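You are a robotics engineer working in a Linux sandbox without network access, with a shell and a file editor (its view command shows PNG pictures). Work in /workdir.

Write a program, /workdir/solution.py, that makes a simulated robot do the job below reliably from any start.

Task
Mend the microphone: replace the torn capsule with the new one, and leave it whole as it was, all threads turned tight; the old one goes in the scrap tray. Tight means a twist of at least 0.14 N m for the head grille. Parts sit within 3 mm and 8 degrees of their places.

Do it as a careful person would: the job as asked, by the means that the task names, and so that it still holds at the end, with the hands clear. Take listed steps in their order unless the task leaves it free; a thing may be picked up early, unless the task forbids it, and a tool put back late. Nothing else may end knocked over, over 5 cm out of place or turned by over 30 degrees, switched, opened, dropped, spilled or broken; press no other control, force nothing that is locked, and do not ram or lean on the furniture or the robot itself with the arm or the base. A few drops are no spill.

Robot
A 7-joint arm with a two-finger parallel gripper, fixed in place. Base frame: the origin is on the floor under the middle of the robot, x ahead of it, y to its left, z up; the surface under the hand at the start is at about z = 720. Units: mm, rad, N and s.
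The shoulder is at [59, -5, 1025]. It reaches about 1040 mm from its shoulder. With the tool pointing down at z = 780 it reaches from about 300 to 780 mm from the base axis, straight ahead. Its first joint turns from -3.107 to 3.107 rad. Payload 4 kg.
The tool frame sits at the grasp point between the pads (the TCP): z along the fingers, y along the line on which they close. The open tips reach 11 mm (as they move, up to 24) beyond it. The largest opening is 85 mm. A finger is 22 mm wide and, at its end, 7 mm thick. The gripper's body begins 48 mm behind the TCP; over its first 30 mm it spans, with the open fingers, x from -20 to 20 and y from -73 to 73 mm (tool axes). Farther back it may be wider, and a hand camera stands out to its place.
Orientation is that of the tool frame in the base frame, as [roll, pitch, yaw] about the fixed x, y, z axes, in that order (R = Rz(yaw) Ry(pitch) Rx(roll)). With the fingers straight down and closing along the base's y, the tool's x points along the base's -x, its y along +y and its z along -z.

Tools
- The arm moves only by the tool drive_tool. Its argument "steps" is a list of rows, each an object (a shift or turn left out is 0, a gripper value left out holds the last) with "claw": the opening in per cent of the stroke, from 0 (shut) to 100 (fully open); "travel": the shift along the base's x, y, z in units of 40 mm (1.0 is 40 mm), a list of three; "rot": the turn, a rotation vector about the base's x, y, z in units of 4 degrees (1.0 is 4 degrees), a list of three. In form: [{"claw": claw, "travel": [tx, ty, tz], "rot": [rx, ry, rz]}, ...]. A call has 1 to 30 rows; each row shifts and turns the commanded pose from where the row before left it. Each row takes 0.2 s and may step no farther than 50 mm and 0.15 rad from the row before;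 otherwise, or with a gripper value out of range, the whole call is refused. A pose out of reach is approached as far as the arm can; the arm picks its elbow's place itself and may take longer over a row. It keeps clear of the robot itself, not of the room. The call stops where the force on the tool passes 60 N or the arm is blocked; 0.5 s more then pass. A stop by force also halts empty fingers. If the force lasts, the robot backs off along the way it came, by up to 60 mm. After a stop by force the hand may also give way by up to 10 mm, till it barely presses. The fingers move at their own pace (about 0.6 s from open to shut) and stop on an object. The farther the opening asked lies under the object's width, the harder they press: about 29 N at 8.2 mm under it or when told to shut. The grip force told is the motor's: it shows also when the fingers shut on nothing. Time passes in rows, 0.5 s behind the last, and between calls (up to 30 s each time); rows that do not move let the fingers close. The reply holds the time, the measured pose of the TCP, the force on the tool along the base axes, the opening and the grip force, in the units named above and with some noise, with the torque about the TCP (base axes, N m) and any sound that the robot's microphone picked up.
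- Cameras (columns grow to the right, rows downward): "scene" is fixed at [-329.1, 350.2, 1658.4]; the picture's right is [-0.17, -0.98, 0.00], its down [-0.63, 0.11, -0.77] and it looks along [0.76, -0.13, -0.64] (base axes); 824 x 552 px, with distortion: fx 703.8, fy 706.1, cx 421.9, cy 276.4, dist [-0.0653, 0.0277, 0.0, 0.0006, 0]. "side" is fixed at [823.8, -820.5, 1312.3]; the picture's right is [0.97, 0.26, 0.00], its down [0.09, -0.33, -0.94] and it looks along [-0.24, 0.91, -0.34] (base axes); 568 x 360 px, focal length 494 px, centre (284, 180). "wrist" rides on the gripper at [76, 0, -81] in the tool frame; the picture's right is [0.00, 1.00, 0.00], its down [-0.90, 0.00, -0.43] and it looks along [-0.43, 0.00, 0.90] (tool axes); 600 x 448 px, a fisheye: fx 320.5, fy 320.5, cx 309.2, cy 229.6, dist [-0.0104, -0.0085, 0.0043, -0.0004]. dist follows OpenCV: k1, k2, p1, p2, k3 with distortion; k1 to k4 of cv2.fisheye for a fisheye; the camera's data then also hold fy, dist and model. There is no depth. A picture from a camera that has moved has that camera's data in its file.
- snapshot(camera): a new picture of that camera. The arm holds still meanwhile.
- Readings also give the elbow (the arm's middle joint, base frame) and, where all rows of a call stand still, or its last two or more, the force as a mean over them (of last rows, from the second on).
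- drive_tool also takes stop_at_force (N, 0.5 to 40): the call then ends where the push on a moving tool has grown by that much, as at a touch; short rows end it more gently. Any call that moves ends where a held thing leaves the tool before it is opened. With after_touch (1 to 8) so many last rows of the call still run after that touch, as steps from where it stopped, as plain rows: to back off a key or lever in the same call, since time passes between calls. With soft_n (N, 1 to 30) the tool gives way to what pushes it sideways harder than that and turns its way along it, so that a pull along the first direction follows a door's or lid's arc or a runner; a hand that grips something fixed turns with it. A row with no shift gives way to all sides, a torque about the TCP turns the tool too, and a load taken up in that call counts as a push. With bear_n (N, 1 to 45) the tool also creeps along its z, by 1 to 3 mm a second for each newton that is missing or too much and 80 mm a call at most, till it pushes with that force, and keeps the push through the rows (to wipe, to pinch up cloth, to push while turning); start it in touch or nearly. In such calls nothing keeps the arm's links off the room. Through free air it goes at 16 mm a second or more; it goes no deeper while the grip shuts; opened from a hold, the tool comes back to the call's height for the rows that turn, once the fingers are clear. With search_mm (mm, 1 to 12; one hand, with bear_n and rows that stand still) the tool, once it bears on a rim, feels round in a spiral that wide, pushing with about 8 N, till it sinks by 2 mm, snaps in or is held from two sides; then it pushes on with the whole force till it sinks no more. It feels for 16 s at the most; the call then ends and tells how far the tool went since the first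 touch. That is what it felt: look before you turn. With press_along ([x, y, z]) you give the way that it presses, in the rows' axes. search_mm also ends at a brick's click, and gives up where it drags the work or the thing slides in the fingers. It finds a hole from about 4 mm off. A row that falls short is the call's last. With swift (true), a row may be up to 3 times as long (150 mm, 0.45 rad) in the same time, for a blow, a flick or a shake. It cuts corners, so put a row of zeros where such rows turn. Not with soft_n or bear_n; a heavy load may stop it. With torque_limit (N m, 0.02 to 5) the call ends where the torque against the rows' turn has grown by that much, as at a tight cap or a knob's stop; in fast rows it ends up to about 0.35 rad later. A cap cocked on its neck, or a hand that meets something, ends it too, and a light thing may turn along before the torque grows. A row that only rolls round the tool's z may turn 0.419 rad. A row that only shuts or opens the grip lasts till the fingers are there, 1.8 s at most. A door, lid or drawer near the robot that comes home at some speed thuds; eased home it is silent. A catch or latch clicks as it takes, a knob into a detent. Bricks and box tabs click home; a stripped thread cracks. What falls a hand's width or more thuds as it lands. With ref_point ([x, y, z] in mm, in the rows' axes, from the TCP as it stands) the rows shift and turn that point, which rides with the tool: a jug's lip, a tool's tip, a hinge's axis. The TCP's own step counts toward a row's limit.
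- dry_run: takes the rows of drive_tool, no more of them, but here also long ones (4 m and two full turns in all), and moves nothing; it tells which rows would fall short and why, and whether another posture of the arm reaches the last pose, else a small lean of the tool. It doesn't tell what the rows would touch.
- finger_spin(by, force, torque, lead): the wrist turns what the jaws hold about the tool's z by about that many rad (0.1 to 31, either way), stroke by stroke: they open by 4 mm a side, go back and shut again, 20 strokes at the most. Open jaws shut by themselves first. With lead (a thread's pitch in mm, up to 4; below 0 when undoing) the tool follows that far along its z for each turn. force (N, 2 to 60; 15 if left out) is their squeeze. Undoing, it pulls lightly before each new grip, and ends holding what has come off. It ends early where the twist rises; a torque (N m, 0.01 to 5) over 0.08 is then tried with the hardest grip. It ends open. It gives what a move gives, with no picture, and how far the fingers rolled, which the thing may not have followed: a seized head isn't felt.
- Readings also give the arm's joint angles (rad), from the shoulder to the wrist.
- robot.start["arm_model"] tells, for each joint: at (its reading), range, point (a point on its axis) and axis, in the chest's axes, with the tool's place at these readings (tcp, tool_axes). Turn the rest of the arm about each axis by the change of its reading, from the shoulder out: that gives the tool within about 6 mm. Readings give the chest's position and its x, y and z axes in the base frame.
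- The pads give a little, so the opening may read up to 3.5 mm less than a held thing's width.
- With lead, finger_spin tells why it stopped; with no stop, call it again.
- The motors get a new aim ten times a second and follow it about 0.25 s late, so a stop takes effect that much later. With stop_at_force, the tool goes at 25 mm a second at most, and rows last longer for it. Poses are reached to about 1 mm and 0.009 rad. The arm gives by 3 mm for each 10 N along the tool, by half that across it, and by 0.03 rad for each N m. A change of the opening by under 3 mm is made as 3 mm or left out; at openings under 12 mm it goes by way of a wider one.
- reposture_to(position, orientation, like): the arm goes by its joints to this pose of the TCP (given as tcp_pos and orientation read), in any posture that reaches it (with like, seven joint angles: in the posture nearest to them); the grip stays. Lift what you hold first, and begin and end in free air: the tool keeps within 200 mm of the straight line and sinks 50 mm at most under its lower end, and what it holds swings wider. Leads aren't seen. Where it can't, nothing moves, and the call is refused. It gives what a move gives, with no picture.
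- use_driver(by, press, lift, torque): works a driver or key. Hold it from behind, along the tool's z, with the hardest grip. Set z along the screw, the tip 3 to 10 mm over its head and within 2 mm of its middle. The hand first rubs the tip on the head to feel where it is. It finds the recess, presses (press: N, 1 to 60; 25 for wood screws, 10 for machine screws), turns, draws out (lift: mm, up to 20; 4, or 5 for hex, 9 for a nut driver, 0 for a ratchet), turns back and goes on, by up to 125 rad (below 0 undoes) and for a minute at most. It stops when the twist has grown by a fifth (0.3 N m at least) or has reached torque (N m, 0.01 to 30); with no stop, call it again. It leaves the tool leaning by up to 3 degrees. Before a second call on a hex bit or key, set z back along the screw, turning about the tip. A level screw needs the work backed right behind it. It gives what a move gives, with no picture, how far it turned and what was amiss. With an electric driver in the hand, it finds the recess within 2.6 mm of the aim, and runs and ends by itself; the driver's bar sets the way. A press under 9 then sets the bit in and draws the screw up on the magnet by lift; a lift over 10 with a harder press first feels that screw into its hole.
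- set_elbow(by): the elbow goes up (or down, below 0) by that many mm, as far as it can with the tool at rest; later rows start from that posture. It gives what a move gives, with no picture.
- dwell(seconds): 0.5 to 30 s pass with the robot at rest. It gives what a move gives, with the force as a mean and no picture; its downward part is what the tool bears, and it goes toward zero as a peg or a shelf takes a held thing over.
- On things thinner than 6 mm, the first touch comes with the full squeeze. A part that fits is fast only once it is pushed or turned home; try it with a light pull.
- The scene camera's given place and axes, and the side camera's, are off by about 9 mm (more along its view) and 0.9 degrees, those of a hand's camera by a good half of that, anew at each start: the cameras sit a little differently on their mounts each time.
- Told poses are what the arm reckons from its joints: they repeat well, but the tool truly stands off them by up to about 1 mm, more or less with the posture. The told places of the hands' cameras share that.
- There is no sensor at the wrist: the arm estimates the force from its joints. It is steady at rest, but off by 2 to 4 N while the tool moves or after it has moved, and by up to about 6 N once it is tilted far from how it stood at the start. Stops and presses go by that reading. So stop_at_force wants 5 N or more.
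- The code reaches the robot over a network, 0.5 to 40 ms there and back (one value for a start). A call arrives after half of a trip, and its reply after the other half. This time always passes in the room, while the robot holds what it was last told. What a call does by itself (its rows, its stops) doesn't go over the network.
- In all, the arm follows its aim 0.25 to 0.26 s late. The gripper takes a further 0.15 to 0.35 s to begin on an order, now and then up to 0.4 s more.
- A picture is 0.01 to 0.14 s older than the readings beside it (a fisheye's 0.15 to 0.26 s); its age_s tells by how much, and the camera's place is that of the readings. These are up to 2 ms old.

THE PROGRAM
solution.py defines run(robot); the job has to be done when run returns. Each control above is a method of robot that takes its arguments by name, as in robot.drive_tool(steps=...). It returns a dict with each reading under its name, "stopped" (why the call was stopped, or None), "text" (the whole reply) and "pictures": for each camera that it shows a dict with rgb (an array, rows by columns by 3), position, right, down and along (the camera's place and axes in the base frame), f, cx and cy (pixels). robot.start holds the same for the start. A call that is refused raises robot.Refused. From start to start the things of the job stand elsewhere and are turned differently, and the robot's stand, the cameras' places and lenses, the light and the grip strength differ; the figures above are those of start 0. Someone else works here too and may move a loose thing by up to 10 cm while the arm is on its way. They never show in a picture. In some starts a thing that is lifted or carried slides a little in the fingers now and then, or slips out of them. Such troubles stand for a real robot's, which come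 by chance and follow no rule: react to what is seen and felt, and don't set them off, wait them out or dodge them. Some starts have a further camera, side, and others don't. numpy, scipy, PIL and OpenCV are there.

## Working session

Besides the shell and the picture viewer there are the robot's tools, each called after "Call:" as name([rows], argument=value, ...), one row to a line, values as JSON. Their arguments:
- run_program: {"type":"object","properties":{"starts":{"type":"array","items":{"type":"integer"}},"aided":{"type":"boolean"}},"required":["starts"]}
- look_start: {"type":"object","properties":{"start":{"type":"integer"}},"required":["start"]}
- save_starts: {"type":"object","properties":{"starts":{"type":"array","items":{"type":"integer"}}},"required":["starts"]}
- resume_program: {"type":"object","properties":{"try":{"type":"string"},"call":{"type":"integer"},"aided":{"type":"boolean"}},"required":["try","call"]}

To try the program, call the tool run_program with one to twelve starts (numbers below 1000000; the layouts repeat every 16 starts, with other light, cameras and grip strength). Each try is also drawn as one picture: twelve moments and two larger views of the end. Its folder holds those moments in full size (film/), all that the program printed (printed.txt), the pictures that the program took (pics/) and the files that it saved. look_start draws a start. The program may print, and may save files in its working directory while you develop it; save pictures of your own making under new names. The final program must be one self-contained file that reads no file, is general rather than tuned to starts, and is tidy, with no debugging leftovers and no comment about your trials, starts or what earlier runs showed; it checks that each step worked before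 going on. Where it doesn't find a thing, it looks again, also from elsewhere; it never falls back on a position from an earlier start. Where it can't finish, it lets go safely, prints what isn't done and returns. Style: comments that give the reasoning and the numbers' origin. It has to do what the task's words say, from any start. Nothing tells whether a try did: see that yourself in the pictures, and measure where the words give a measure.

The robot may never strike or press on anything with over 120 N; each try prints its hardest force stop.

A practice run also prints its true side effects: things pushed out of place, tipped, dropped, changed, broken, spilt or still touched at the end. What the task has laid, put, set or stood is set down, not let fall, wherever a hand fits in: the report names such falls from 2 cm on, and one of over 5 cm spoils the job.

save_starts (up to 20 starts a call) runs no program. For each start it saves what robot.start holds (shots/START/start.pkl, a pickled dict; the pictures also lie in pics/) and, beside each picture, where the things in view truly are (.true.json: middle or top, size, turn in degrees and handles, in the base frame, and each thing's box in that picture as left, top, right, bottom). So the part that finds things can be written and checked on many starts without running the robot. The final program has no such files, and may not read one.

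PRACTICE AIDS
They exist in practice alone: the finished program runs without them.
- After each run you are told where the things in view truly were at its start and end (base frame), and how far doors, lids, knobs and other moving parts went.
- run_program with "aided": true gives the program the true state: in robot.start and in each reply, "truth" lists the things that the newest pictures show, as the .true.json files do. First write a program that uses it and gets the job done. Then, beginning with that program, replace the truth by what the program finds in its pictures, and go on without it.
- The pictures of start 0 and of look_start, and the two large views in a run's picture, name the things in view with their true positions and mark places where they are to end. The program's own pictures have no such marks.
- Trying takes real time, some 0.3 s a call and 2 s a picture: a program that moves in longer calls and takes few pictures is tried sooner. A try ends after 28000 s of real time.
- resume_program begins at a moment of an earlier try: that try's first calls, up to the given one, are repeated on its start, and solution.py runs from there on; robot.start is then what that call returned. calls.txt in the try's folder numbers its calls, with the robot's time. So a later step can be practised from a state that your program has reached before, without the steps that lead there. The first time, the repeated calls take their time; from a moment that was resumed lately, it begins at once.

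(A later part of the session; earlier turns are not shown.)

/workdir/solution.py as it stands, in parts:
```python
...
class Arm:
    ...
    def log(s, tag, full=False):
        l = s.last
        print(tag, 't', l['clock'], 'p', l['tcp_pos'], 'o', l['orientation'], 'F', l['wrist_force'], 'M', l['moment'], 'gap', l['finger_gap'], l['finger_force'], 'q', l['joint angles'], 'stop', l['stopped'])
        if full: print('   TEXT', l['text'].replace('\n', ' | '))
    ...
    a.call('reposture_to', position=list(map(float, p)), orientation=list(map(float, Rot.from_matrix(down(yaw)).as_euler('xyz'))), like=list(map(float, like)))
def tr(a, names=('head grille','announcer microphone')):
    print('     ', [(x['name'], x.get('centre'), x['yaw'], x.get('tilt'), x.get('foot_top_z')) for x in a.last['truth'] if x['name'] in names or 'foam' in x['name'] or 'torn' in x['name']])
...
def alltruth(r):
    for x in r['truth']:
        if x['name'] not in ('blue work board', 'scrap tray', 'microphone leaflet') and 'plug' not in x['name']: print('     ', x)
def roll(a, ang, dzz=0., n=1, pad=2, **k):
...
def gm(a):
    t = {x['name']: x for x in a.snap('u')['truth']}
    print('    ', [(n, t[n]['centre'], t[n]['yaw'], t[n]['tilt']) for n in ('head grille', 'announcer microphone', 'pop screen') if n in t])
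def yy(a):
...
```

```bash
mkdir -p /workdir/dev/a1; cd /workdir/dev/a1; cat > motion.py <<'EOF'
import json
import numpy as np
from scipy.spatial.transform import Rotation

UP = np.array([0., 0., 1.])
SHOULDER = np.array([60., 0., 1025.])
WRIST_BACK = 310.
WRIST_REACH = 722.
TWIST_MAX = 2.3

def wrap(a, period=2 * np.pi):
    return (a + period / 2) % period - period / 2
def rot(v):
    return Rotation.from_rotvec(v).as_matrix()
def at(xy, z):
    return np.array([xy[0], xy[1], z], float)
def azimuth(p):
    return np.arctan2(p[1] - SHOULDER[1], p[0] - SHOULDER[0])
def down(heading, lean=(0, 0, 0)):
    return rot(lean) @ rot(UP * heading) @ np.diag([1., -1., -1.])
def split(R):
    axis = np.cross(-UP, R[:, 2]); s = np.linalg.norm(axis)
    lean = axis / s * np.arctan2(s, -R[2, 2]) if s > 1e-9 else np.zeros(3)
    x = rot(-lean) @ R[:, 0]
    return np.arctan2(x[1], x[0]), lean
def slack(p, R):
    return WRIST_REACH - np.linalg.norm(p - WRIST_BACK * R[:, 2] - SHOULDER)
def within_reach(p, R, axis=None):
    a = azimuth(p)
    best = np.array([np.sin(a), -np.cos(a), 0.])
    axis = best if axis is None else axis * np.sign(axis @ best)
    for angle in np.arange(0, 0.7, 0.01):
        if slack(p, rot(axis * angle) @ R) >= 0: break
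    return rot(axis * angle) @ R

class Arm:
    def __init__(self, robot):
        self.robot, self.state = robot, robot.start
        self.resync(); self.log = []; self.calls = 0
    @property
    def p(self): return np.array(self.state['tcp_pos'], float)
    @property
    def R(self): return Rotation.from_euler('xyz', self.state['orientation']).as_matrix()
    @property
    def force(self): return np.array(self.state.get('mean force', self.state['wrist_force']), float)
    @property
    def gap(self): return self.state['finger_gap']
    def resync(self): self.aim_p, self.aim_R = self.p, self.R
    def note(self, tag):
        s = self.state
        print('%4d %-10s t%.0f' % (self.calls, tag, s['clock']), s['tcp_pos'], 'e', np.round(self.p - self.aim_p, 1), 'h %.2f' % s['orientation'][2], 'F', np.round(self.force, 1), 'Mz', s['moment'][2], 'g', s['finger_gap'], 'q3 %.2f q7 %.2f' % (s['joint angles'][2], s['joint angles'][6]), (s['stopped'] or '')[:120], [l for l in s['text'].split('\n') if 'sound' in l or 'short' in l] or '')
    def drive(self, rows, **options):
        self.state = self.robot.drive_tool(steps=rows, **options); self.calls += 1
        if self.state['stopped']:
            self.note('STOP'); self.resync()
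        return not self.state['stopped']
    def move(self, p, R=None, step=40., turn=0.14, rest=2, **options):
        p = np.asarray(p, float); R = self.aim_R if R is None else R
        p0, R0 = self.aim_p, self.aim_R
        (h0, l0), (h1, l1) = split(R0), split(R)
        h0 = azimuth(p0) + wrap(h0 - azimuth(p0))
        h1 = azimuth(p) + wrap(h1 - azimuth(p))
        n = int(max(1, np.ceil(np.linalg.norm(p - p0) / step), np.ceil(np.hypot(h1 - h0, np.linalg.norm(l1 - l0)) / turn)))
        way = [(p0 + (p - p0) * t, down(h0 + (h1 - h0) * t, l0 + (l1 - l0) * t)) for t in np.linspace(0, 1, n + 1)]
        way += [way[-1]] * rest
        rows = [dict(travel=((b[0] - a[0]) / 40).tolist(), rot=(Rotation.from_matrix(b[1] @ a[1].T).as_rotvec(degrees=True) / 4).tolist()) for a, b in zip(way, way[1:])]
        for i in range(0, len(rows), 30):
            self.aim_p, self.aim_R = way[min(i + 30, len(rows))]
            if not self.drive(rows[i:i + 30], **options): return False
        return True
    def trim(self, tol=0.5):
        p, R = self.aim_p, self.aim_R
        for _ in range(4):
            if np.linalg.norm((self.p - p)[:2]) < tol and abs(self.p[2] - p[2]) < 1 and Rotation.from_matrix(self.R @ R.T).magnitude() < 0.01: break
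            self.resync(); self.move(p, R)
    def shift(self, dz, **options):
        return self.move(self.aim_p + UP * dz, **options)
    def jaws(self, mm):
        self.drive([dict(claw=float(np.clip(mm / .85, 0, 100)))] * 4)
    def repost(self, p, heading):
        R = within_reach(p, down(heading))
        like = [azimuth(p), 0.6, 0, 1.3, 0, 1.3, wrap(heading - azimuth(p))]
        self.state = self.robot.reposture_to(position=p.tolist(), orientation=Rotation.from_matrix(R).as_euler('xyz').tolist(), like=[float(q) for q in like])
        self.calls += 1; self.resync()
    def look(self, tag, cam='wrist'):
        r = self.robot.snapshot(camera=cam); self.calls += 1
        truth = [t for t in r.get('truth', []) if 'synth' not in t['name']]
        self.log.append(dict(tag=tag, cam=cam, call=self.calls, p=self.state['tcp_pos'], o=self.state['orientation'], gap=self.gap, truth=truth))
        json.dump(self.log, open('views.json', 'w'))
        return r
EOF
cat > job.py <<'EOF'

class Fail(Exception): pass
SHORT = {'capsule': 'new', 'torn capsule': 'torn', 'pop screen': 'screen', 'head grille': 'grille', 'announcer microphone': 'mic', 'scrap tray': 'tray', 'blue work board': 'board'}
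class Job:
    def __init__(s, robot):
        s.a = Arm(robot); s.T = {}; s.absorb(robot.start)
    def absorb(s, r):
        for t in r['truth']:
            if t['name'] in SHORT and 'centre' in t:
                n = SHORT[t['name']]; old = s.T.get(n); s.T[n] = t
                if old and n != getattr(s, 'held', None) and np.hypot(*(np.array(old['centre'][:2]) - t['centre'][:2])) > 2.5 and n not in getattr(s, 'inmic', ()):
                    print('     MOVED', n, old['centre'], old['yaw'], '->', t['centre'], t['yaw'], t['tilt'])
    def look(s, tag, cam='wrist'):
        s.absorb(s.a.look(tag, cam))
        if getattr(s, 'held', None):
            t = s.T[s.held]
            print('     in hand', tag, s.held, np.round(s.a.R.T @ (np.array(t['centre']) - s.a.p), 1), 'tilt', t['tilt'], 'yaw-h', round(np.degrees(wrap(np.radians(t['yaw']) - split(s.a.R)[0]))), 'gap', s.a.gap)
    def xy(s, n): return np.array(s.T[n]['centre'][:2])
    def yaw(s, n): return np.radians(s.T[n]['yaw'])
    def B(s, x, y): return s.xy('board') + rot(UP * s.yaw('board'))[:2, :2] @ [x, y]
    def near(s, h, xy, period=np.pi): return azimuth(xy) + wrap(h - azimuth(xy), period)
    def fly(s, p, h, R=None):
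        R = down(h) if R is None else R
        ok = s.a.move(p, within_reach(p, R)); s.a.trim(1.0); return ok
    def hover(s, n, z, hfun, tag):
        for i in range(4):
            xy = s.xy(n); s.fly(at(xy, z), hfun()); s.look(tag)
            if np.hypot(*(s.xy(n) - xy)) < 2.5: return
    def setdown(s, z):
        s.a.move(at(s.a.aim_p, z + 12)); s.look('before_set')
        ok = s.a.move(at(s.a.aim_p, z - 12), step=3, stop_at_force=6); s.a.note('set'); s.look('set')
    def carry(s, way):
        for p, R in way:
            if not s.a.move(p, within_reach(p, R)):
                s.look('lost'); s.look('lost', 'scene'); raise Fail('stopped in carry')
            s.look('carry')
            if s.a.gap < s.width - 3:
                s.look('lost', 'scene'); raise Fail('slipped')
    def take(s, n, mm):
        s.a.jaws(mm); s.a.note('grip ' + n); s.held = n; s.width = s.a.gap; s.look('gripped')
    def let(s, mm):
        s.a.jaws(mm); s.held = None
    def do(s):
        a = s.a
        m = s.xy('mic')
        a.repost(at(m + (SHOULDER[:2] - m) * 0.12, 1050), azimuth(m) + 2.0); a.note('repost')
        for tw in (2.0, 0.67, -0.67, -2.0):
            m = s.xy('mic'); s.fly(at(m, 990), azimuth(m) + tw); s.look('survey')
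        s.hover('mic', 945, lambda: azimuth(s.xy('mic')) - 2.0, 'hover_grille')
        m = s.xy('mic'); h = azimuth(m) - 2.0
        a.jaws(76); a.move(at(m, 930), down(h)); a.trim(); a.move(at(m, 888), step=5, stop_at_force=8); a.note('at grille'); s.look('at_grille')
        z = 888.
        for k in range(8):
            a.jaws(45); a.note('grip')
            z += 4 / 6.283 * 1.5
            a.move(at(m, z), down(h + 4)); a.note('turned')
            if k >= 4:
                z0 = a.p[2]; f0 = a.force[2]; a.shift(3); a.note('pull')
                if a.p[2] - z0 > 1.7 and a.force[2] - f0 > -3: break
                a.shift(-3)
            a.jaws(66); a.move(at(m, z), down(h), turn=0.4); a.trim()
        s.held = 'grille'; s.width = a.gap; s.look('gripped')
        P1, P2 = s.B(-110, -95), s.B(50, -110)
        h1 = s.near(s.yaw('board'), P1)
        s.carry([(at(m, 968), a.aim_R), (at(P1, 968), down(h1)), (at(P1, 830), down(h1))])
        s.setdown(782); s.let(76); a.move(at(P1, 840)); s.look('parked_grille'); a.move(at(P1, 950))
        # screen
        s.hover('mic', 940, lambda: s.near(s.yaw('mic') + np.pi / 2, s.xy('mic')), 'hover_screen')
        m = s.xy('mic'); a.jaws(62); a.trim(); a.move(at(m, 886), step=5, stop_at_force=8); s.take('screen', 38)
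        h2 = s.near(s.yaw('board'), P2)
        s.carry([(at(m, 950), a.aim_R), (at(P2, 950), down(h2)), (at(P2, 815), down(h2))])
        s.setdown(768); s.let(62); a.move(at(P2, 830)); s.look('parked_screen'); a.move(at(P2, 945))
        # torn
        s.hover('mic', 935, lambda: s.near(s.yaw('mic'), s.xy('mic')), 'hover_torn_side')
        s.hover('mic', 935, lambda: s.near(s.yaw('mic') + np.pi / 2, s.xy('mic')), 'hover_torn')
        m = s.xy('mic'); a.jaws(50); a.trim(); a.move(at(m, 889), step=5, stop_at_force=8); s.take('torn', 22)
        a.shift(14, step=2); a.note('pulled')
        t = s.xy('tray'); ht = s.near(s.yaw('board'), t)
        s.carry([(at(m, 925), a.aim_R), (at(t, 925), down(ht))]); t = s.xy('tray')
        s.carry([(at(t, 820), down(ht))])
        s.setdown(775); s.let(50); a.move(at(t, 830)); s.look('in_tray'); a.move(at(t, 925))
        s.hover('mic', 905, lambda: s.near(s.yaw('mic'), s.xy('mic')), 'socket_side')
        s.hover('mic', 905, lambda: s.near(s.yaw('mic') + np.pi / 2, s.xy('mic')), 'socket')
        # new
        hf = lambda: s.near(s.yaw('new') + np.pi / 2, s.xy('new'))
        s.hover('new', 905, hf, 'hover_new_high'); s.hover('new', 820, hf, 'hover_new')
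        c = s.xy('new'); R = down(hf()); R = within_reach(at(c, 800), R, R[:, 1]); lean = split(R)[1]
        a.move(at(c, 800), R); a.trim(); a.move(at(c, 777), step=5, stop_at_force=8); s.take('new', 22)
        rel = R.T @ rot(UP * s.yaw('new'))
        a.shift(14, step=3); s.look('lifted')
        s.carry([(at(c, 915), R), (at(s.xy('mic'), 915), R)])
        for i in range(3):
            m = s.xy('mic'); R = rot(UP * (s.yaw('new') + wrap(s.yaw('mic') - s.yaw('new'), np.pi))) @ rel.T
            a.move(at(m, 905), R); a.trim(0.4); s.look('over_socket')
            if np.hypot(*(s.xy('mic') - m)) < 2: break
        d = s.xy('mic') - s.xy('new')
        if np.hypot(*d) > 1.5: a.move(a.aim_p + at(d, 0)); a.trim(0.4); s.look('over_socket')
        a.move(at(a.aim_p, 884), step=2, stop_at_force=10); a.note('insert'); s.look('inserted'); print('     ', s.T['new'])
        if a.p[2] > 893: raise Fail('not in')
        s.let(50); a.move(at(m, 930), down(split(R)[0])); a.jaws(0); a.trim(); s.look('over_new')
        a.move(at(m, 905), step=2, stop_at_force=8); a.note('touch')
        for i in range(12):
            a.shift(-1.5); a.note('press')
            if a.force[2] > 29: break
        a.move(at(m, 935)); a.jaws(50); s.look('pressed'); print('     ', s.T['new'])
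        # screen back
        s.fly(at(s.xy('screen'), 945), h2); s.look('high_screen'); a.jaws(62)
        s.hover('screen', 825, lambda: h2, 'hover_parked_screen')
        c = s.xy('screen'); a.move(at(c, 768), step=5, stop_at_force=8); s.take('screen', 38)
        m = s.xy('mic'); hm = s.near(s.yaw('mic') + np.pi / 2, m)
        s.carry([(at(c, 800), a.aim_R), (at(c, 950), a.aim_R), (at(m, 950), down(hm))])
        for i in range(3):
            d = s.xy('mic') - s.xy('screen')
            if np.hypot(*d) < 1.1: break
            a.move(a.aim_p + at(d, 0)); a.trim(0.4); s.look('over_mic')
        a.move(at(a.aim_p, 880), step=3, stop_at_force=7); a.note('screen on'); s.look('screen_on'); print('     ', s.T['screen'])
        if a.p[2] > 890: raise Fail('screen not on')
        s.let(62); m = s.xy('mic'); a.move(at(m, 938)); a.jaws(0); a.move(at(m, 910), step=2, stop_at_force=8); a.note('touch')
        for i in range(12):
            a.shift(-1.5); a.note('press')
            if a.force[2] > 18: break
        a.move(at(m, 950)); a.jaws(76); s.look('pressed_screen'); print('     ', s.T['screen'])
        # grille back
        s.fly(at(s.xy('grille'), 950), h1); s.look('high_grille')
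        s.hover('grille', 845, lambda: h1, 'hover_parked_grille')
        c = s.xy('grille'); a.move(at(c, 782), step=5, stop_at_force=8); s.take('grille', 45)
        m = s.xy('mic'); h = azimuth(m) + 2.0
        s.carry([(at(c, 815), a.aim_R), (at(c, 968), a.aim_R), (at(m, 968), down(h))])
        for i in range(3):
            d = s.xy('mic') - s.xy('grille')
            if np.hypot(*d) < 1.1: break
            a.move(a.aim_p + at(d, 0)); a.trim(0.4); s.look('over_mic')
        a.move(at(a.aim_p, 885), step=3, stop_at_force=6); a.note('grille on'); s.look('grille_on'); print('     ', s.T['grille'])
        if a.p[2] > 897: raise Fail('grille not on')
        s.held = None
        m = s.xy('mic'); z = a.p[2] - 2; total = 0
        for k in range(7):
            z -= 4 / 6.283 * 1.5
            h0 = split(a.R)[0]
            ok = a.move(at(m, z), down(h - 4), turn=0.14 if k < 4 else 0.05, **({} if k < 4 else dict(torque_limit=0.5))); a.note('cw')
            total += (h0 - split(a.R)[0]) % (2 * np.pi)
            if not ok: break
            a.jaws(66); a.move(at(m, z), down(h), turn=0.4); a.trim(); a.jaws(45); a.note('grip')
        print('total', total); s.look('tight'); print('     ', s.T['grille'], s.T['mic'])
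        a.jaws(76); a.move(at(m, 945)); s.look('end'); s.fly(at(m, 1000), azimuth(m)); s.look('end')

def run(robot):
    j = Job(robot)
    try: j.do(); print('DONE')
    except Fail as e:
        print('FAIL', e); print(j.T.get(getattr(j, 'held', None)))
EOF
cd /workdir; cat dev/a1/motion.py dev/a1/job.py > solution.py; python3 - <<'EOF'
exec(open('/workdir/solution.py').read())
p=np.array([794.,73,777]); R=within_reach(p,down(0.7)); print(split(R), slack(p,R))
EOF
```

```text
(np.float64(0.7), array([ 0.00593801, -0.05970544,  0.        ])) 0.347287155556387
```

Call:
run_program(starts=[1], aided=true)

```text
start 1: the program ran to its end; ended at 415 s after 257 calls; force stops 0; side effects: none; picture: runs/020_start1/film.png
truly, at the start (base frame, mm): capsule middle [617.0, 108.0, 761.0], turned -45.0 degrees; head grille middle [532.0, 236.0, 875.0], turned -45.0 degrees; scrap tray top [433.0, 398.0, 736.0], turned -45.0 degrees; announcer microphone middle [532.0, 236.0, 795.0], turned -45.0 degrees; scrap tray middle [433.0, 398.0, 743.0], turned -45.0 degrees; blue work board middle [511.0, 214.0, 733.0], turned -45.0 degrees
truly, at the end (base frame, mm): capsule middle [533.0, 237.0, 873.0], turned -46.0 degrees; head grille middle [533.0, 237.0, 875.0], turned -112.0 degrees; torn capsule middle [434.0, 398.0, 759.0], turned 45.0 degrees; scrap tray top [434.0, 399.0, 736.0], turned -45.0 degrees; announcer microphone middle [533.0, 237.0, 795.0], turned -46.0 degrees; blue work board middle [511.0, 215.0, 733.0], turned -45.0 degrees; scrap tray middle [434.0, 399.0, 743.0], turned -45.0 degrees; microphone leaflet middle [781.0, 439.0, 853.0], turned -60.0 degrees
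lle [-0.2  0.1 13.9] tilt 0 yaw-h 109 gap 53.2
 219 STOP       t324 [532.3, 236.2, 893.1] e [-0.7  0.2  8.1] h 2.46 F [-2.4 -1.9  1.5] Mz -0.15 g 53.2 q3 0.66 q7 2.37 stopped in row 27: the force on the tool changed by as much as was asked; the commanded pose now lies on the row's line, 
 219 grille on  t324 [532.3, 236.2, 893.1] e [0. 0. 0.] h 2.46 F [-2.4 -1.9  1.5] Mz -0.15 g 53.2 q3 0.66 q7 2.37 stopped in row 27: the force on the tool changed by as much as was asked; the commanded pose now lies on the row's line, 
     in hand grille_on grille [-0.7  0.3 14.1] tilt 0 yaw-h 108 gap 53.2
      {'name': 'head grille', 'centre': [533.0, 236.0, 879.0], 'size': [55.0, 55.0, 73.0], 'yaw': -111.0, 'tilt': 0, 'foot_top_z': [843.0, 916.0]}
 222 cw         t331 [532.5, 235.8, 892.2] e [-0.5 -0.2  2.1] h -1.54 F [-4.  -1.4  4.6] Mz -0.06 g 53.2 q3 1.47 q7 -1.22  
 226 grip       t339 [532.6, 235.6, 890.8] e [-0.4 -0.4  0.7] h 2.46 F [-0.5 -2.3  1. ] Mz -0.13 g 54.3 q3 -1.40 q7 1.24  
 228 cw         t347 [532.4, 236.2, 889.7] e [-0.6  0.2  0.5] h -1.54 F [-2.  -0.8  0.1] Mz -0.04 g 54.3 q3 -0.57 q7 -2.33  
 231 grip       t354 [532.2, 235.7, 890.4] e [-0.8 -0.3  1.2] h 2.46 F [ 0.  -2.9 -0. ] Mz -0.1 g 53.5 q3 -1.49 q7 1.21  
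 233 cw         t362 [532.4, 235.7, 889.3] e [-0.6 -0.3  1.1] h -1.53 F [-1.5 -4.   0.4] Mz -0.02 g 53.5 q3 -0.72 q7 -2.41  
 240 grip       t375 [532.1, 235.8, 889.3] e [-0.9 -0.2  1.1] h 2.46 F [ 0.2 -2.   1.5] Mz -0.05 g 53.5 q3 -1.50 q7 1.19  
 242 cw         t382 [532.4, 235.7, 888.1] e [-0.6 -0.3  0.8] h -1.53 F [-0.6 -1.   0.2] Mz -0.2 g 53.5 q3 -0.76 q7 -2.42  
 248 grip       t394 [533.1, 235.5, 888.0] e [ 0.1 -0.5  0.7] h 2.46 F [-0.7 -2.4  1.3] Mz -0.11 g 54.3 q3 -1.52 q7 1.19  
 251 STOP       t409 [533.3, 235.7, 887.3] e [ 0.3 -0.3  1. ] h -0.69 F [ 0.4 -1.  -0.6] Mz -0.15 g 53.2 q3 -0.99 q7 -1.71 stopped in row 5: the torque grew by the amount asked; the commanded pose is now the measured one 
 251 cw         t409 [533.3, 235.7, 887.3] e [0. 0. 0.] h -0.69 F [ 0.4 -1.  -0.6] Mz -0.15 g 53.2 q3 -0.99 q7 -1.71 stopped in row 5: the torque grew by the amount asked; the commanded pose is now the measured one 
total 19.14399390743459
      {'name': 'head grille', 'centre': [533.0, 237.0, 875.0], 'size': [55.0, 55.0, 73.0], 'yaw': -112.0, 'tilt': 0, 'foot_top_z': [838.0, 911.0]} {'name': 'announcer microphone', 'centre': [533.0, 237.0, 795.0], 'size': [140.0, 140.0, 126.0], 'yaw': -46.0, 'tilt': 0, 'foot_top_z': [732.0, 858.0]}
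DONE
```

```bash
cd /workdir; cut -c1-170 runs/020_start1/printed.txt | head -105
```

```text
   1 repost     t2 [475.4, 207.3, 1049.3] e [0. 0. 0.] h 2.47 F [ 2.  -0.9 -0.1] Mz -0.18 g 85.1 q3 -0.13 q7 1.96  
  18 at grille  t24 [531.8, 237.1, 888.4] e [-0.2  1.1  0.4] h -1.54 F [ 0.6 -0.8 -0. ] Mz -0.09 g 75.9 q3 0.76 q7 -1.58  
  20 grip       t26 [532.0, 237.2, 888.8] e [0.  1.2 0.8] h -1.54 F [ 0.5 -1.   0.4] Mz -0.11 g 52.9 q3 0.76 q7 -1.58  
  22 turned     t33 [532.6, 235.2, 889.4] e [ 0.6 -0.8  0.4] h 2.46 F [-0.1 -3.5  0.3] Mz -0.02 g 52.9 q3 -0.28 q7 1.85  
  26 grip       t42 [532.1, 235.9, 889.8] e [ 0.1 -0.1  0.8] h -1.53 F [ 1.1 -0.5  0.4] Mz -0.1 g 54.3 q3 1.33 q7 -1.27  
  28 turned     t49 [531.7, 236.2, 890.7] e [-0.3  0.2  0.8] h 2.47 F [ 0.8 -1.2  1.7] Mz -0.22 g 54.3 q3 0.41 q7 2.23  
  35 grip       t61 [532.2, 236.1, 890.3] e [0.2 0.1 0.4] h -1.54 F [ 0.5 -0.9 -0.7] Mz -0.24 g 53.5 q3 1.34 q7 -1.27  
  37 turned     t69 [531.9, 236.2, 891.5] e [-0.1  0.2  0.6] h 2.46 F [ 0.6 -1.4  1.8] Mz -0.15 g 53.5 q3 0.45 q7 2.26  
  43 grip       t80 [532.1, 235.8, 890.8] e [ 0.1 -0.2 -0.1] h -1.53 F [ 2.   0.4 -0. ] Mz -0.06 g 53.2 q3 1.41 q7 -1.24  
  45 turned     t87 [531.5, 236.3, 891.7] e [-0.5  0.3 -0.1] h 2.46 F [ 1.9 -0.6  2.1] Mz -0.13 g 53.2 q3 0.53 q7 2.30  
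  49 grip       t96 [531.8, 236.1, 892.2] e [-0.2  0.1  0.4] h -1.54 F [-0.6 -0.4 -0.5] Mz 0.0 g 54.3 q3 1.49 q7 -1.21  
  51 turned     t104 [532.2, 236.5, 892.9] e [0.2 0.5 0.1] h 2.46 F [-0.2 -2.   2.8] Mz -0.19 g 54.3 q3 0.67 q7 2.37  
  52 pull       t105 [531.7, 236.6, 894.9] e [-0.3  0.6 -0.9] h 2.46 F [ 0.4 -1.1 -0.5] Mz -0.19 g 54.3 q3 0.67 q7 2.36  
  58 grip       t116 [532.6, 235.7, 893.3] e [ 0.6 -0.3  0.5] h -1.54 F [ 0.9 -0.5 -0.2] Mz -0.2 g 53.2 q3 1.51 q7 -1.20  
  60 turned     t124 [532.1, 236.2, 893.3] e [ 0.1  0.2 -0.4] h 2.46 F [-2.8 -0.1  0.2] Mz -0.1 g 53.2 q3 0.71 q7 2.40  
  61 pull       t125 [531.8, 236.3, 895.3] e [-0.2  0.3 -1.4] h 2.46 F [-1.6  0.2 -1.5] Mz -0.08 g 53.2 q3 0.71 q7 2.39  
     in hand gripped grille [-1.8 -0.2 14.3] tilt 0 yaw-h 109 gap 53.2
     in hand carry grille [-1.6 -0.3 14.5] tilt 0 yaw-h 109 gap 53.2
     in hand carry grille [-0.5  0.1 14.5] tilt 1 yaw-h 109 gap 53.2
     in hand carry grille [-0.4  0.  14.2] tilt 1 yaw-h 109 gap 53.2
     in hand before_set grille [-0.5  0.4 13.8] tilt 1 yaw-h 109 gap 53.2
  71 STOP       t136 [366.7, 224.2, 782.9] e [ 0.7 -0.4 12.9] h -0.79 F [ 2.2  0.9 -1.4] Mz -0.06 g 53.2 q3 1.42 q7 -0.24 stopped in row 5: the force on the tool changed 
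  71 set        t136 [366.7, 224.2, 782.9] e [0. 0. 0.] h -0.79 F [ 2.2  0.9 -1.4] Mz -0.06 g 53.2 q3 1.42 q7 -0.24 stopped in row 5: the force on the tool changed by as 
     in hand set grille [-0.4  0.6 13.9] tilt 0 yaw-h 109 gap 53.2
  82 grip screen t152 [531.6, 236.5, 886.1] e [-0.4  0.5  0.1] h 0.79 F [ 0.2 -0.7  0.4] Mz -0.05 g 42.3 q3 1.09 q7 0.93  
     in hand gripped screen [-0.1  0.6  9.1] tilt 0 yaw-h -90 gap 42.3
     in hand carry screen [ 0.1  0.5 10. ] tilt 0 yaw-h -90 gap 42.3
     in hand carry screen [ 0.8  0.7 10. ] tilt 0 yaw-h -90 gap 42.3
     in hand carry screen [0.9 0.4 9.9] tilt 0 yaw-h -90 gap 42.3
     in hand before_set screen [0.2 0.5 9.9] tilt 0 yaw-h -90 gap 42.3
  92 STOP       t162 [467.7, 100.7, 768.2] e [-0.9 -0.2 12.2] h -0.79 F [ 0.8 -0.4  0. ] Mz -0.12 g 42.3 q3 1.30 q7 0.05 stopped in row 7: the force on the tool changed b
  92 set        t162 [467.7, 100.7, 768.2] e [0. 0. 0.] h -0.79 F [ 0.8 -0.4  0. ] Mz -0.12 g 42.3 q3 1.30 q7 0.05 stopped in row 7: the force on the tool changed by as m
     in hand set screen [0.7 0.3 9.2] tilt 0 yaw-h -90 gap 42.3
 107 grip torn  t181 [532.2, 236.4, 889.7] e [0.2 0.4 0.7] h 0.79 F [ 1.  -0.7  1.7] Mz 0.08 g 31.6 q3 1.14 q7 0.95  
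     in hand gripped torn [-0.4  0.1 16.7] tilt 0 yaw-h -90 gap 31.6
 109 pulled     t184 [531.6, 236.7, 903.5] e [-0.4  0.7  0.5] h 0.79 F [-0.2 -0.1 -1.6] Mz -0.24 g 31.6 q3 1.14 q7 0.94  
     in hand carry torn [-0.4  0.2 16.1] tilt 0 yaw-h -90 gap 31.6
     in hand carry torn [-0.5  0.  16.1] tilt 0 yaw-h -90 gap 31.6
     in hand carry torn [-0.5  0.5 15.9] tilt 0 yaw-h -90 gap 31.6
     in hand before_set torn [ 0.1  0.1 16.5] tilt 0 yaw-h -90 gap 31.6
 118 STOP       t193 [433.2, 398.4, 775.1] e [ 0.2  0.4 12.1] h 2.36 F [ 0.5 -0.3  1.3] Mz 0.03 g 31.6 q3 0.70 q7 2.05 stopped in row 6: the force on the tool changed by 
 118 set        t193 [433.2, 398.4, 775.1] e [0. 0. 0.] h 2.36 F [ 0.5 -0.3  1.3] Mz 0.03 g 31.6 q3 0.70 q7 2.05 stopped in row 6: the force on the tool changed by as muc
     in hand set torn [-0.8  0.3 16.1] tilt 0 yaw-h -90 gap 31.6
 135 grip new   t216 [616.5, 108.5, 776.9] e [-0.5  0.5 -0.1] h 0.78 F [ 0.2  0.4 -0. ] Mz 0.04 g 31.6 q3 0.98 q7 1.22  
     in hand gripped new [ 0.   0.7 15.9] tilt 0 yaw-h -90 gap 31.6
     in hand lifted new [ 0.6  0.2 16.4] tilt 0 yaw-h -90 gap 31.6
     in hand carry new [ 0.5  1.1 15.3] tilt 0 yaw-h -90 gap 31.6
     in hand carry new [ 0.6  1.  15.7] tilt 0 yaw-h -90 gap 31.6
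     in hand over_socket new [ 0.7  0.8 15.8] tilt 0 yaw-h -90 gap 31.6
 145 STOP       t225 [531.7, 235.8, 890.6] e [-0.3 -0.2  6.6] h 0.78 F [-0.1 -1.1  0.7] Mz 0.02 g 31.6 q3 1.11 q7 0.93 stopped in row 12: the force on the tool changed by
 145 insert     t225 [531.7, 235.8, 890.6] e [0. 0. 0.] h 0.78 F [-0.1 -1.1  0.7] Mz 0.02 g 31.6 q3 1.11 q7 0.93 stopped in row 12: the force on the tool changed by as mu
     in hand inserted new [ 1.1  0.8 15.6] tilt 0 yaw-h -90 gap 31.6
      {'name': 'capsule', 'centre': [533.0, 236.0, 875.0], 'size': [32.0, 12.0, 46.0], 'yaw': -45.0, 'tilt': 0, 'foot_top_z': [852.0, 897.0]}
 152 STOP       t234 [532.3, 235.9, 920.9] e [ 0.3 -0.1 15.9] h 0.79 F [ 0.5 -1.8  0.6] Mz 0.03 g 0.0 q3 1.12 q7 0.91 stopped in row 9: the force on the tool changed by a
 152 touch      t234 [532.3, 235.9, 920.9] e [0. 0. 0.] h 0.79 F [ 0.5 -1.8  0.6] Mz 0.03 g 0.0 q3 1.12 q7 0.91 stopped in row 9: the force on the tool changed by as much
 153 press      t235 [532.4, 235.9, 920.7] e [0.1 0.  1.3] h 0.79 F [ 0.  -1.8  3.6] Mz 0.04 g 0.0 q3 1.12 q7 0.91  
 154 press      t236 [532.1, 235.9, 920.6] e [-0.2  0.   2.7] h 0.79 F [ 0.8 -1.8  5.2] Mz 0.02 g 0.0 q3 1.12 q7 0.91  
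 155 press      t237 [532.4, 235.9, 920.6] e [0.1 0.  4.2] h 0.79 F [-0.5 -2.   7. ] Mz 0.01 g 0.0 q3 1.12 q7 0.91  
 156 press      t238 [532.2, 235.9, 920.4] e [-0.1  0.   5.5] h 0.79 F [-0.2 -2.1 10.4] Mz 0.01 g 0.0 q3 1.12 q7 0.91  
 157 press      t240 [532.6, 235.9, 920.4] e [0.3 0.  7. ] h 0.79 F [-1.7 -2.3 12.3] Mz 0.04 g 0.0 q3 1.12 q7 0.91  
 158 press      t241 [532.3, 235.7, 920.2] e [ 0.  -0.2  8.3] h 0.79 F [-1.3 -2.5 15.5] Mz 0.04 g 0.0 q3 1.12 q7 0.91  
 159 press      t242 [532.3, 235.8, 920.2] e [ 0.  -0.1  9.8] h 0.79 F [-1.5 -2.6 17.3] Mz 0.04 g 0.0 q3 1.12 q7 0.91  
 160 press      t243 [532.6, 235.6, 920.1] e [ 0.3 -0.3 11.2] h 0.79 F [-1.7 -2.8 20.4] Mz 0.05 g 0.0 q3 1.12 q7 0.91  
 161 press      t244 [532.3, 235.8, 919.4] e [ 0.  -0.1 12. ] h 0.79 F [-2.5 -3.1 20.8] Mz -0.01 g 0.0 q3 1.12 q7 0.92  
 162 press      t245 [532.1, 235.8, 919.4] e [-0.2 -0.1 13.5] h 0.79 F [-2.8 -3.3 23.8] Mz -0.01 g 0.0 q3 1.12 q7 0.92  
 163 press      t246 [532.2, 235.9, 919.4] e [-0.1  0.  15. ] h 0.79 F [-4.6 -3.3 26. ] Mz -0.01 g 0.0 q3 1.11 q7 0.92  
 164 press      t247 [532.3, 235.8, 919.4] e [ 0.  -0.1 16.5] h 0.79 F [-5.5 -3.5 29.5] Mz 0.0 g 0.0 q3 1.11 q7 0.92  
      {'name': 'capsule', 'centre': [533.0, 236.0, 873.0], 'size': [32.0, 12.0, 46.0], 'yaw': -45.0, 'tilt': 0, 'foot_top_z': [851.0, 896.0]}
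 175 grip screen t263 [468.2, 99.5, 767.4] e [ 0.2 -0.5 -0.6] h -0.78 F [-0.3 -0.4  0.3] Mz -0.12 g 42.3 q3 1.29 q7 0.06  
     in hand gripped screen [-1.2  0.5  8.4] tilt 0 yaw-h -90 gap 42.3
     in hand carry screen [-1.1  0.8  8.7] tilt 1 yaw-h -90 gap 42.3
     in hand carry screen [-1.   0.5  8.4] tilt 1 yaw-h -90 gap 42.3
     in hand carry screen [-1.4  0.9  9. ] tilt 1 yaw-h -91 gap 42.3
     in hand over_mic screen [-0.9  0.7  8.9] tilt 0 yaw-h -90 gap 42.3
     in hand over_mic screen [-0.8  0.9  8.7] tilt 1 yaw-h -91 gap 42.3
 189 STOP       t279 [533.1, 236.5, 886.7] e [ 0.1 -0.5  6.7] h 0.78 F [ 0.7 -1.   0.7] Mz -0.04 g 42.3 q3 1.09 q7 0.93 stopped in row 24: the force on the tool changed b
 189 screen on  t279 [533.1, 236.5, 886.7] e [0. 0. 0.] h 0.78 F [ 0.7 -1.   0.7] Mz -0.04 g 42.3 q3 1.09 q7 0.93 stopped in row 24: the force on the tool changed by as m
     in hand screen_on screen [-1.1  1.   8.7] tilt 1 yaw-h -91 gap 42.3
      {'name': 'pop screen', 'centre': [533.0, 235.0, 878.0], 'size': [42.0, 42.0, 53.0], 'yaw': -46.0, 'tilt': 1, 'foot_top_z': [851.0, 905.0]}
 194 STOP       t287 [533.3, 236.3, 928.1] e [ 0.3  0.3 18.1] h 0.78 F [1.8 0.2 1.2] Mz -0.13 g 0.0 q3 1.11 q7 0.88 stopped in row 9: the force on the tool changed by as 
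 194 touch      t287 [533.3, 236.3, 928.1] e [0. 0. 0.] h 0.78 F [1.8 0.2 1.2] Mz -0.13 g 0.0 q3 1.11 q7 0.88 stopped in row 9: the force on the tool changed by as much a
 195 press      t288 [533.4, 236.3, 928.0] e [0.1 0.  1.4] h 0.78 F [1.5 0.2 3.7] Mz -0.12 g 0.0 q3 1.11 q7 0.89  
 196 press      t289 [533.5, 236.3, 927.9] e [0.2 0.  2.8] h 0.78 F [1.3 0.1 5.5] Mz -0.12 g 0.0 q3 1.11 q7 0.89  
 197 press      t290 [533.7, 236.4, 927.7] e [0.4 0.1 4.1] h 0.78 F [ 1.3 -0.1  8.1] Mz -0.13 g 0.0 q3 1.11 q7 0.89  
 198 press      t291 [533.6, 236.5, 927.6] e [0.3 0.2 5.5] h 0.78 F [ 1.3 -0.2 10.2] Mz -0.13 g 0.0 q3 1.11 q7 0.89  
 199 press      t292 [533.4, 236.4, 926.9] e [0.1 0.1 6.3] h 0.78 F [ 0.8 -0.6 11.2] Mz -0.14 g 0.0 q3 1.11 q7 0.89  
 200 press      t293 [533.4, 236.5, 926.8] e [0.1 0.2 7.7] h 0.78 F [ 0.1 -1.1 13.8] Mz -0.14 g 0.0 q3 1.11 q7 0.89  
 201 press      t294 [533.4, 236.5, 926.8] e [0.1 0.2 9.2] h 0.78 F [-0.4 -1.2 15.5] Mz -0.15 g 0.0 q3 1.11 q7 0.89  
 202 press      t296 [533.5, 236.5, 926.7] e [ 0.2  0.2 10.6] h 0.78 F [-1.3 -1.4 19. ] Mz -0.14 g 0.0 q3 1.11 q7 0.89  
      {'name': 'pop screen', 'centre': [533.0, 236.0, 877.0], 'size': [42.0, 42.0, 53.0], 'yaw': -46.0, 'tilt': 0, 'foot_top_z': [850.0, 903.0]}
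 211 grip grille t309 [365.7, 224.3, 782.4] e [-0.3  0.3  0.4] h -0.78 F [ 1.2 -1.   0.7] Mz -0.02 g 53.2 q3 1.39 q7 -0.24  
     in hand gripped grille [ 0.4 -0.  14.4] tilt 0 yaw-h 109 gap 53.2
     in hand carry grille [ 0.9  0.4 13.6] tilt 0 yaw-h 109 gap 53.2
     in hand carry grille [ 0.5  0.5 14. ] tilt 0 yaw-h 109 gap 53.2
     in hand carry grille [-0.2  0.1 13.9] tilt 0 yaw-h 109 gap 53.2
 219 STOP       t324 [532.3, 236.2, 893.1] e [-0.7  0.2  8.1] h 2.46 F [-2.4 -1.9  1.5] Mz -0.15 g 53.2 q3 0.66 q7 2.37 stopped in row 27: the force on the tool changed b
 219 grille on  t324 [532.3, 236.2, 893.1] e [0. 0. 0.] h 2.46 F [-2.4 -1.9  1.5] Mz -0.15 g 53.2 q3 0.66 q7 2.37 stopped in row 27: the force on the tool changed by as m
     in hand grille_on grille [-0.7  0.3 14.1] tilt 0 yaw-h 108 gap 53.2
      {'name': 'head grille', 'centre': [533.0, 236.0, 879.0], 'size': [55.0, 55.0, 73.0], 'yaw': -111.0, 'tilt': 0, 'foot_top_z': [843.0, 916.0]}
 222 cw         t331 [532.5, 235.8, 892.2] e [-0.5 -0.2  2.1] h -1.54 F [-4.  -1.4  4.6] Mz -0.06 g 53.2 q3 1.47 q7 -1.22  
 226 grip       t339 [532.6, 235.6, 890.8] e [-0.4 -0.4  0.7] h 2.46 F [-0.5 -2.3  1. ] Mz -0.13 g 54.3 q3 -1.40 q7 1.24  
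 228 cw         t347 [532.4, 236.2, 889.7] e [-0.6  0.2  0.5] h -1.54 F [-2.  -0.8  0.1] Mz -0.04 g 54.3 q3 -0.57 q7 -2.33  
 231 grip       t354 [532.2, 235.7, 890.4] e [-0.8 -0.3  1.2] h 2.46 F [ 0.  -2.9 -0. ] Mz -0.1 g 53.5 q3 -1.49 q7 1.21  
 233 cw         t362 [532.4, 235.7, 889.3] e [-0.6 -0.3  1.1] h -1.53 F [-1.5 -4.   0.4] Mz -0.02 g 53.5 q3 -0.72 q7 -2.41  
 240 grip       t375 [532.1, 235.8, 889.3] e [-0.9 -0.2  1.1] h 2.46 F [ 0.2 -2.   1.5] Mz -0.05 g 53.5 q3 -1.50 q7 1.19  
```

```bash
cd /workdir; cat > dev/a1/e2.py <<'EOF'
def run(robot):
    a = Arm(robot)
    m = np.array([532., 236.]); az = azimuth(m)
    for amp, turn in ((1.0, .14), (1.5, .14), (1.5, .4), (1.8, .14), (2.0, .14)):
        a.repost(at(m, 1000), az); a.move(at(m, 950))
        out = []
        for k in range(3):
            for sgn in (1, -1):
                a.move(at(m, 950), down(az + sgn * amp), turn=turn if sgn < 0 else .14)
                q = a.state['joint angles']; out.append('%.2f/%.2f/%.0f' % (q[2], q[6], a.state['elbow'][2]))
        print(amp, turn, out)
        a.move(at(m, 1000), down(az))
    a.note('before')
    a.state = robot.set_elbow(by=300); a.note('elbow'); print(a.state['text'])
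    a.move(at(m, 990)); a.note('moved')
    for xy in ((366, 224), (467, 100), (617, 108), (433, 398), (532, 236)) * 2:
        a.move(at(xy, 970), down(0.785)); a.note('fly')
EOF
cat dev/a1/motion.py dev/a1/e2.py > solution.py
```

```text
(no output)
```

Call:
run_program(starts=[1])

```text
start 1: the program ran to its end; ended at 209 s after 62 calls; force stops 0; side effects: none; picture: runs/021_start1/film.png
truly, at the start (base frame, mm): capsule middle [617.0, 108.0, 761.0], turned -45.0 degrees; head grille middle [532.0, 236.0, 875.0], turned -45.0 degrees; scrap tray top [433.0, 398.0, 736.0], turned -45.0 degrees; announcer microphone middle [532.0, 236.0, 795.0], turned -45.0 degrees; scrap tray middle [433.0, 398.0, 743.0], turned -45.0 degrees; blue work board middle [511.0, 214.0, 733.0], turned -45.0 degrees
truly, at the end (base frame, mm): capsule middle [617.0, 108.0, 761.0], turned -45.0 degrees; head grille middle [532.0, 236.0, 875.0], turned -45.0 degrees; scrap tray top [433.0, 398.0, 736.0], turned -45.0 degrees; announcer microphone middle [532.0, 236.0, 795.0], turned -45.0 degrees; blue work board middle [511.0, 214.0, 733.0], turned -45.0 degrees; scrap tray middle [433.0, 398.0, 743.0], turned -45.0 degrees; microphone leaflet middle [781.0, 439.0, 853.0], turned -60.0 degrees
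']
1.5 0.14 ['-0.38/1.33/1368', '0.34/-1.33/1371', '-0.38/1.33/1367', '0.34/-1.34/1370', '-0.38/1.33/1367', '0.34/-1.33/1371']
1.5 0.4 ['-0.39/1.31/1367', '1.27/-0.88/1294', '0.55/1.75/1364', '1.48/-0.79/1254', '0.84/1.89/1347', '1.51/-0.77/1248']
1.8 0.14 ['-0.46/1.59/1364', '0.40/-1.60/1368', '-0.47/1.59/1364', '0.43/-1.59/1369', '-0.47/1.58/1364', '0.42/-1.60/1368']
2.0 0.14 ['-0.51/1.76/1362', '0.48/-1.77/1368', '-0.48/1.76/1363', '0.47/-1.77/1368', '-0.50/1.76/1362', '0.48/-1.76/1368']
  50 before     t187 [532.3, 235.3, 999.7] e [ 0.3 -0.7 -0.3] h 0.47 F [-0.4 -0.5 -0.5] Mz -0.01 g 85.1 q3 0.00 q7 0.01  
  50 elbow      t188 [532.2, 235.4, 999.7] e [ 0.2 -0.6 -0.3] h 0.47 F [-0.5 -0.2 -0.7] Mz -0.02 g 85.1 q3 0.00 q7 0.01  
clock: 188.1
tcp_pos: [532.2, 235.4, 999.7]
orientation: [-3.136, 0.005, 0.466]
wrist_force: [-0.5, -0.2, -0.7]
moment: [-0.01, -0.06, -0.02]
finger_gap: 85.1
finger_force: 0.2
joint angles: [0.457, 0.559, 0.0, 1.244, -0.007, 1.344, 0.01]
elbow: [263.0, 94.0, 1382.1]
out of reach, approached as far as the arm can: row 1
chest position: [0.1, -0.0, 1024.8]
chest axes: [[1.0, 0.0, 0.0], [0.0, 1.0, 0.0], [0.0, 0.0, 1.0]]
  51 moved      t189 [532.2, 235.4, 989.7] e [ 0.2 -0.6 -0.3] h 0.47 F [ 1.3  0.3 -0.8] Mz 0.0 g 85.1 q3 0.00 q7 0.01  
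  52 fly        t191 [365.7, 223.9, 969.0] e [-0.3 -0.1 -1. ] h 0.79 F [ 0.4 -0.1  0.1] Mz -0.06 g 85.1 q3 -0.12 q7 0.13  
  53 fly        t193 [466.7, 99.3, 969.0] e [-0.3 -0.7 -1. ] h 0.79 F [ 1.  -0.5 -0. ] Mz 0.01 g 85.1 q3 -0.03 q7 0.55  
  54 fly        t194 [616.3, 107.8, 968.8] e [-0.7 -0.2 -1.2] h 0.79 F [ 0.4 -0.4 -0.1] Mz -0.03 g 85.1 q3 0.02 q7 0.61  
  55 fly        t197 [432.4, 397.3, 969.3] e [-0.6 -0.7 -0.7] h 0.79 F [ 0.7 -0.6 -1.1] Mz -0.19 g 85.1 q3 -0.04 q7 -0.04  
  56 fly        t199 [532.0, 235.5, 968.8] e [ 0.  -0.5 -1.2] h 0.79 F [ 0.5 -1.   0.4] Mz 0.02 g 85.1 q3 0.01 q7 0.33  
  57 fly        t201 [365.8, 223.4, 969.0] e [-0.2 -0.6 -1. ] h 0.79 F [ 0.5 -1.  -0.4] Mz -0.19 g 85.1 q3 -0.05 q7 0.15  
  58 fly        t203 [467.1, 99.0, 969.3] e [ 0.1 -1.  -0.7] h 0.79 F [ 0.1 -0.4  1. ] Mz -0.04 g 85.1 q3 0.04 q7 0.57  
  59 fly        t204 [616.5, 107.1, 969.0] e [-0.5 -0.9 -1. ] h 0.79 F [-0.2  0.1 -0.4] Mz -0.14 g 85.1 q3 0.05 q7 0.62  
  60 fly        t207 [432.9, 397.7, 969.1] e [-0.1 -0.3 -0.9] h 0.79 F [ 1.1 -1.9  0.2] Mz -0.1 g 85.1 q3 0.02 q7 -0.02  
  61 fly        t209 [532.5, 235.0, 969.6] e [ 0.5 -1.  -0.4] h 0.79 F [0.1 0.2 0.5] Mz -0.07 g 85.1 q3 0.03 q7 0.35
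```

```bash
cd /workdir; python3 - <<'EOF'
s=open('dev/a1/job.py').read()
s=s.replace(", turn=0.4)",")").replace("a.shift(3); a.note('pull')","a.shift(4); a.note('pull')").replace("if a.p[2] - z0 > 1.7 and a.force[2] - f0 > -3: break","if a.p[2] - z0 > 2.0: break").replace("a.shift(-3)","a.shift(-4)")
s=s.replace("""    try: j.do(); print('DONE')
    except Fail as e:
        print('FAIL', e); print(j.T.get(getattr(j, 'held', None)))""","""    try: j.do(); say('DONE')
    except Fail as e:
        say('FAIL', e); say(j.T.get(getattr(j, 'held', None)))""")
s=s.replace("print('     MOVED'","say('     MOVED'")
open('dev/a1/job.py','w').write(s)
m=open('dev/a1/motion.py').read()
m=m.replace("UP = np.array","""import builtins
_log = open('log.txt', 'w')
def print(*a): builtins.print(*a, file=_log, flush=True)
def say(*a): print(*a); builtins.print(*a)
UP = np.array""",1)
open('dev/a1/motion.py','w').write(m)
EOF
cat dev/a1/motion.py dev/a1/job.py > solution.py
```

```text
(no output)
```

Call:
run_program(starts=[2,3,4,5,6,7], aided=true)

```text
start 2: the program crashed; ended at 0 s after 0 calls; force stops 0; side effects: none; picture: runs/022_start2/film.png
truly, at the start (base frame, mm): capsule middle [794.0, 73.0, 761.0], turned -45.0 degrees; head grille middle [709.0, 200.0, 875.0], turned -45.0 degrees; scrap tray top [610.0, 363.0, 736.0], turned -45.0 degrees
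truly, at the end (base frame, mm): capsule middle [794.0, 73.0, 761.0], turned -45.0 degrees; head grille middle [709.0, 200.0, 875.0], turned -45.0 degrees; scrap tray top [610.0, 363.0, 736.0], turned -45.0 degrees
Traceback (most recent call last):
  File "solution.py", line 243, in run
    try: j.do(); say('DONE')
         ~~~~^^
  File "solution.py", line 139, in do
    m = s.xy('mic')
  File "solution.py", line 112, in xy
    def xy(s, n): return np.array(s.T[n]['centre'][:2])
                                  ~~~^^^
KeyError: 'mic'

start 3: the program ran to its end; ended at 444 s after 267 calls; force stops 0; side effects: none; picture: runs/022_start3/film.png
truly, at the start (base frame, mm): capsule middle [653.0, 73.0, 761.0], turned -45.0 degrees; head grille middle [568.0, 200.0, 875.0], turned -45.0 degrees; scrap tray top [469.0, 363.0, 736.0], turned -45.0 degrees; announcer microphone middle [568.0, 200.0, 795.0], turned -45.0 degrees; scrap tray middle [469.0, 363.0, 743.0], turned -45.0 degrees; blue work board middle [547.0, 179.0, 733.0], turned -45.0 degrees; microphone leaflet middle [755.0, 491.0, 853.0], turned -27.0 degrees
truly, at the end (base frame, mm): capsule middle [568.0, 200.0, 873.0], turned -45.0 degrees; head grille middle [568.0, 200.0, 875.0], turned -112.0 degrees; torn capsule middle [469.0, 363.0, 759.0], turned -135.0 degrees; scrap tray top [469.0, 363.0, 736.0], turned -45.0 degrees; announcer microphone middle [568.0, 200.0, 795.0], turned -45.0 degrees; blue work board middle [547.0, 179.0, 733.0], turned -45.0 degrees; scrap tray middle [469.0, 363.0, 743.0], turned -45.0 degrees; microphone leaflet middle [755.0, 491.0, 853.0], turned -27.0 degrees
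DONE

start 4: the program crashed; ended at 0 s after 0 calls; force stops 0; side effects: none; picture: runs/022_start4/film.png
truly, at the start (base frame, mm): capsule middle [759.0, -33.0, 761.0], turned -45.0 degrees; head grille middle [674.0, 94.0, 875.0], turned -45.0 degrees; scrap tray top [575.0, 257.0, 736.0], turned -45.0 degrees
truly, at the end (base frame, mm): capsule middle [759.0, -33.0, 761.0], turned -45.0 degrees; head grille middle [674.0, 94.0, 875.0], turned -45.0 degrees; scrap tray top [575.0, 257.0, 736.0], turned -45.0 degrees
Traceback (most recent call last):
  File "solution.py", line 243, in run
    try: j.do(); say('DONE')
         ~~~~^^
  File "solution.py", line 139, in do
    m = s.xy('mic')
  File "solution.py", line 112, in xy
    def xy(s, n): return np.array(s.T[n]['centre'][:2])
                                  ~~~^^^
KeyError: 'mic'

start 5: the program crashed; ended at 0 s after 0 calls; force stops 0; side effects: none; picture: runs/022_start5/film.png
truly, at the start (base frame, mm): capsule middle [463.0, -460.0, 761.0], turned -90.0 degrees; head grille middle [493.0, -310.0, 875.0], turned -90.0 degrees; scrap tray top [538.0, -125.0, 736.0], turned -90.0 degrees
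truly, at the end (base frame, mm): capsule middle [463.0, -460.0, 761.0], turned -90.0 degrees; head grille middle [493.0, -310.0, 875.0], turned -90.0 degrees; scrap tray top [538.0, -125.0, 736.0], turned -90.0 degrees
Traceback (most recent call last):
  File "solution.py", line 243, in run
    try: j.do(); say('DONE')
         ~~~~^^
  File "solution.py", line 139, in do
    m = s.xy('mic')
  File "solution.py", line 112, in xy
    def xy(s, n): return np.array(s.T[n]['centre'][:2])
                                  ~~~^^^
KeyError: 'mic'

start 6: the program ran to its end; ended at 403 s after 240 calls; force stops 0; side effects: none; picture: runs/022_start6/film.png
truly, at the start (base frame, mm): capsule middle [723.0, 2.0, 761.0], turned -45.0 degrees; head grille middle [638.0, 130.0, 875.0], turned -45.0 degrees; scrap tray top [539.0, 292.0, 736.0], turned -45.0 degrees; announcer microphone middle [638.0, 130.0, 795.0], turned -45.0 degrees; blue work board middle [617.0, 108.0, 733.0], turned -45.0 degrees
truly, at the end (base frame, mm): capsule middle [638.0, 129.0, 873.0], turned -45.0 degrees; head grille middle [638.0, 129.0, 875.0], turned 22.0 degrees; torn capsule middle [541.0, 290.0, 759.0], turned -135.0 degrees; scrap tray top [540.0, 292.0, 736.0], turned -45.0 degrees; announcer microphone middle [638.0, 129.0, 795.0], turned -45.0 degrees; blue work board middle [617.0, 108.0, 733.0], turned -45.0 degrees; scrap tray middle [540.0, 292.0, 743.0], turned -45.0 degrees; microphone leaflet middle [902.0, 335.0, 853.0], turned -51.0 degrees
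DONE

start 7: the program crashed; ended at 0 s after 0 calls; force stops 0; side effects: none; picture: runs/022_start7/film.png
truly, at the start (base frame, mm): capsule middle [723.0, 73.0, 761.0], turned -45.0 degrees; head grille middle [638.0, 200.0, 875.0], turned -45.0 degrees; scrap tray top [539.0, 363.0, 736.0], turned -45.0 degrees
truly, at the end (base frame, mm): capsule middle [723.0, 73.0, 761.0], turned -45.0 degrees; head grille middle [638.0, 200.0, 875.0], turned -45.0 degrees; scrap tray top [539.0, 363.0, 736.0], turned -45.0 degrees
Traceback (most recent call last):
  File "solution.py", line 243, in run
    try: j.do(); say('DONE')
         ~~~~^^
  File "solution.py", line 139, in do
    m = s.xy('mic')
  File "solution.py", line 112, in xy
    def xy(s, n): return np.array(s.T[n]['centre'][:2])
                                  ~~~^^^
KeyError: 'mic'
```

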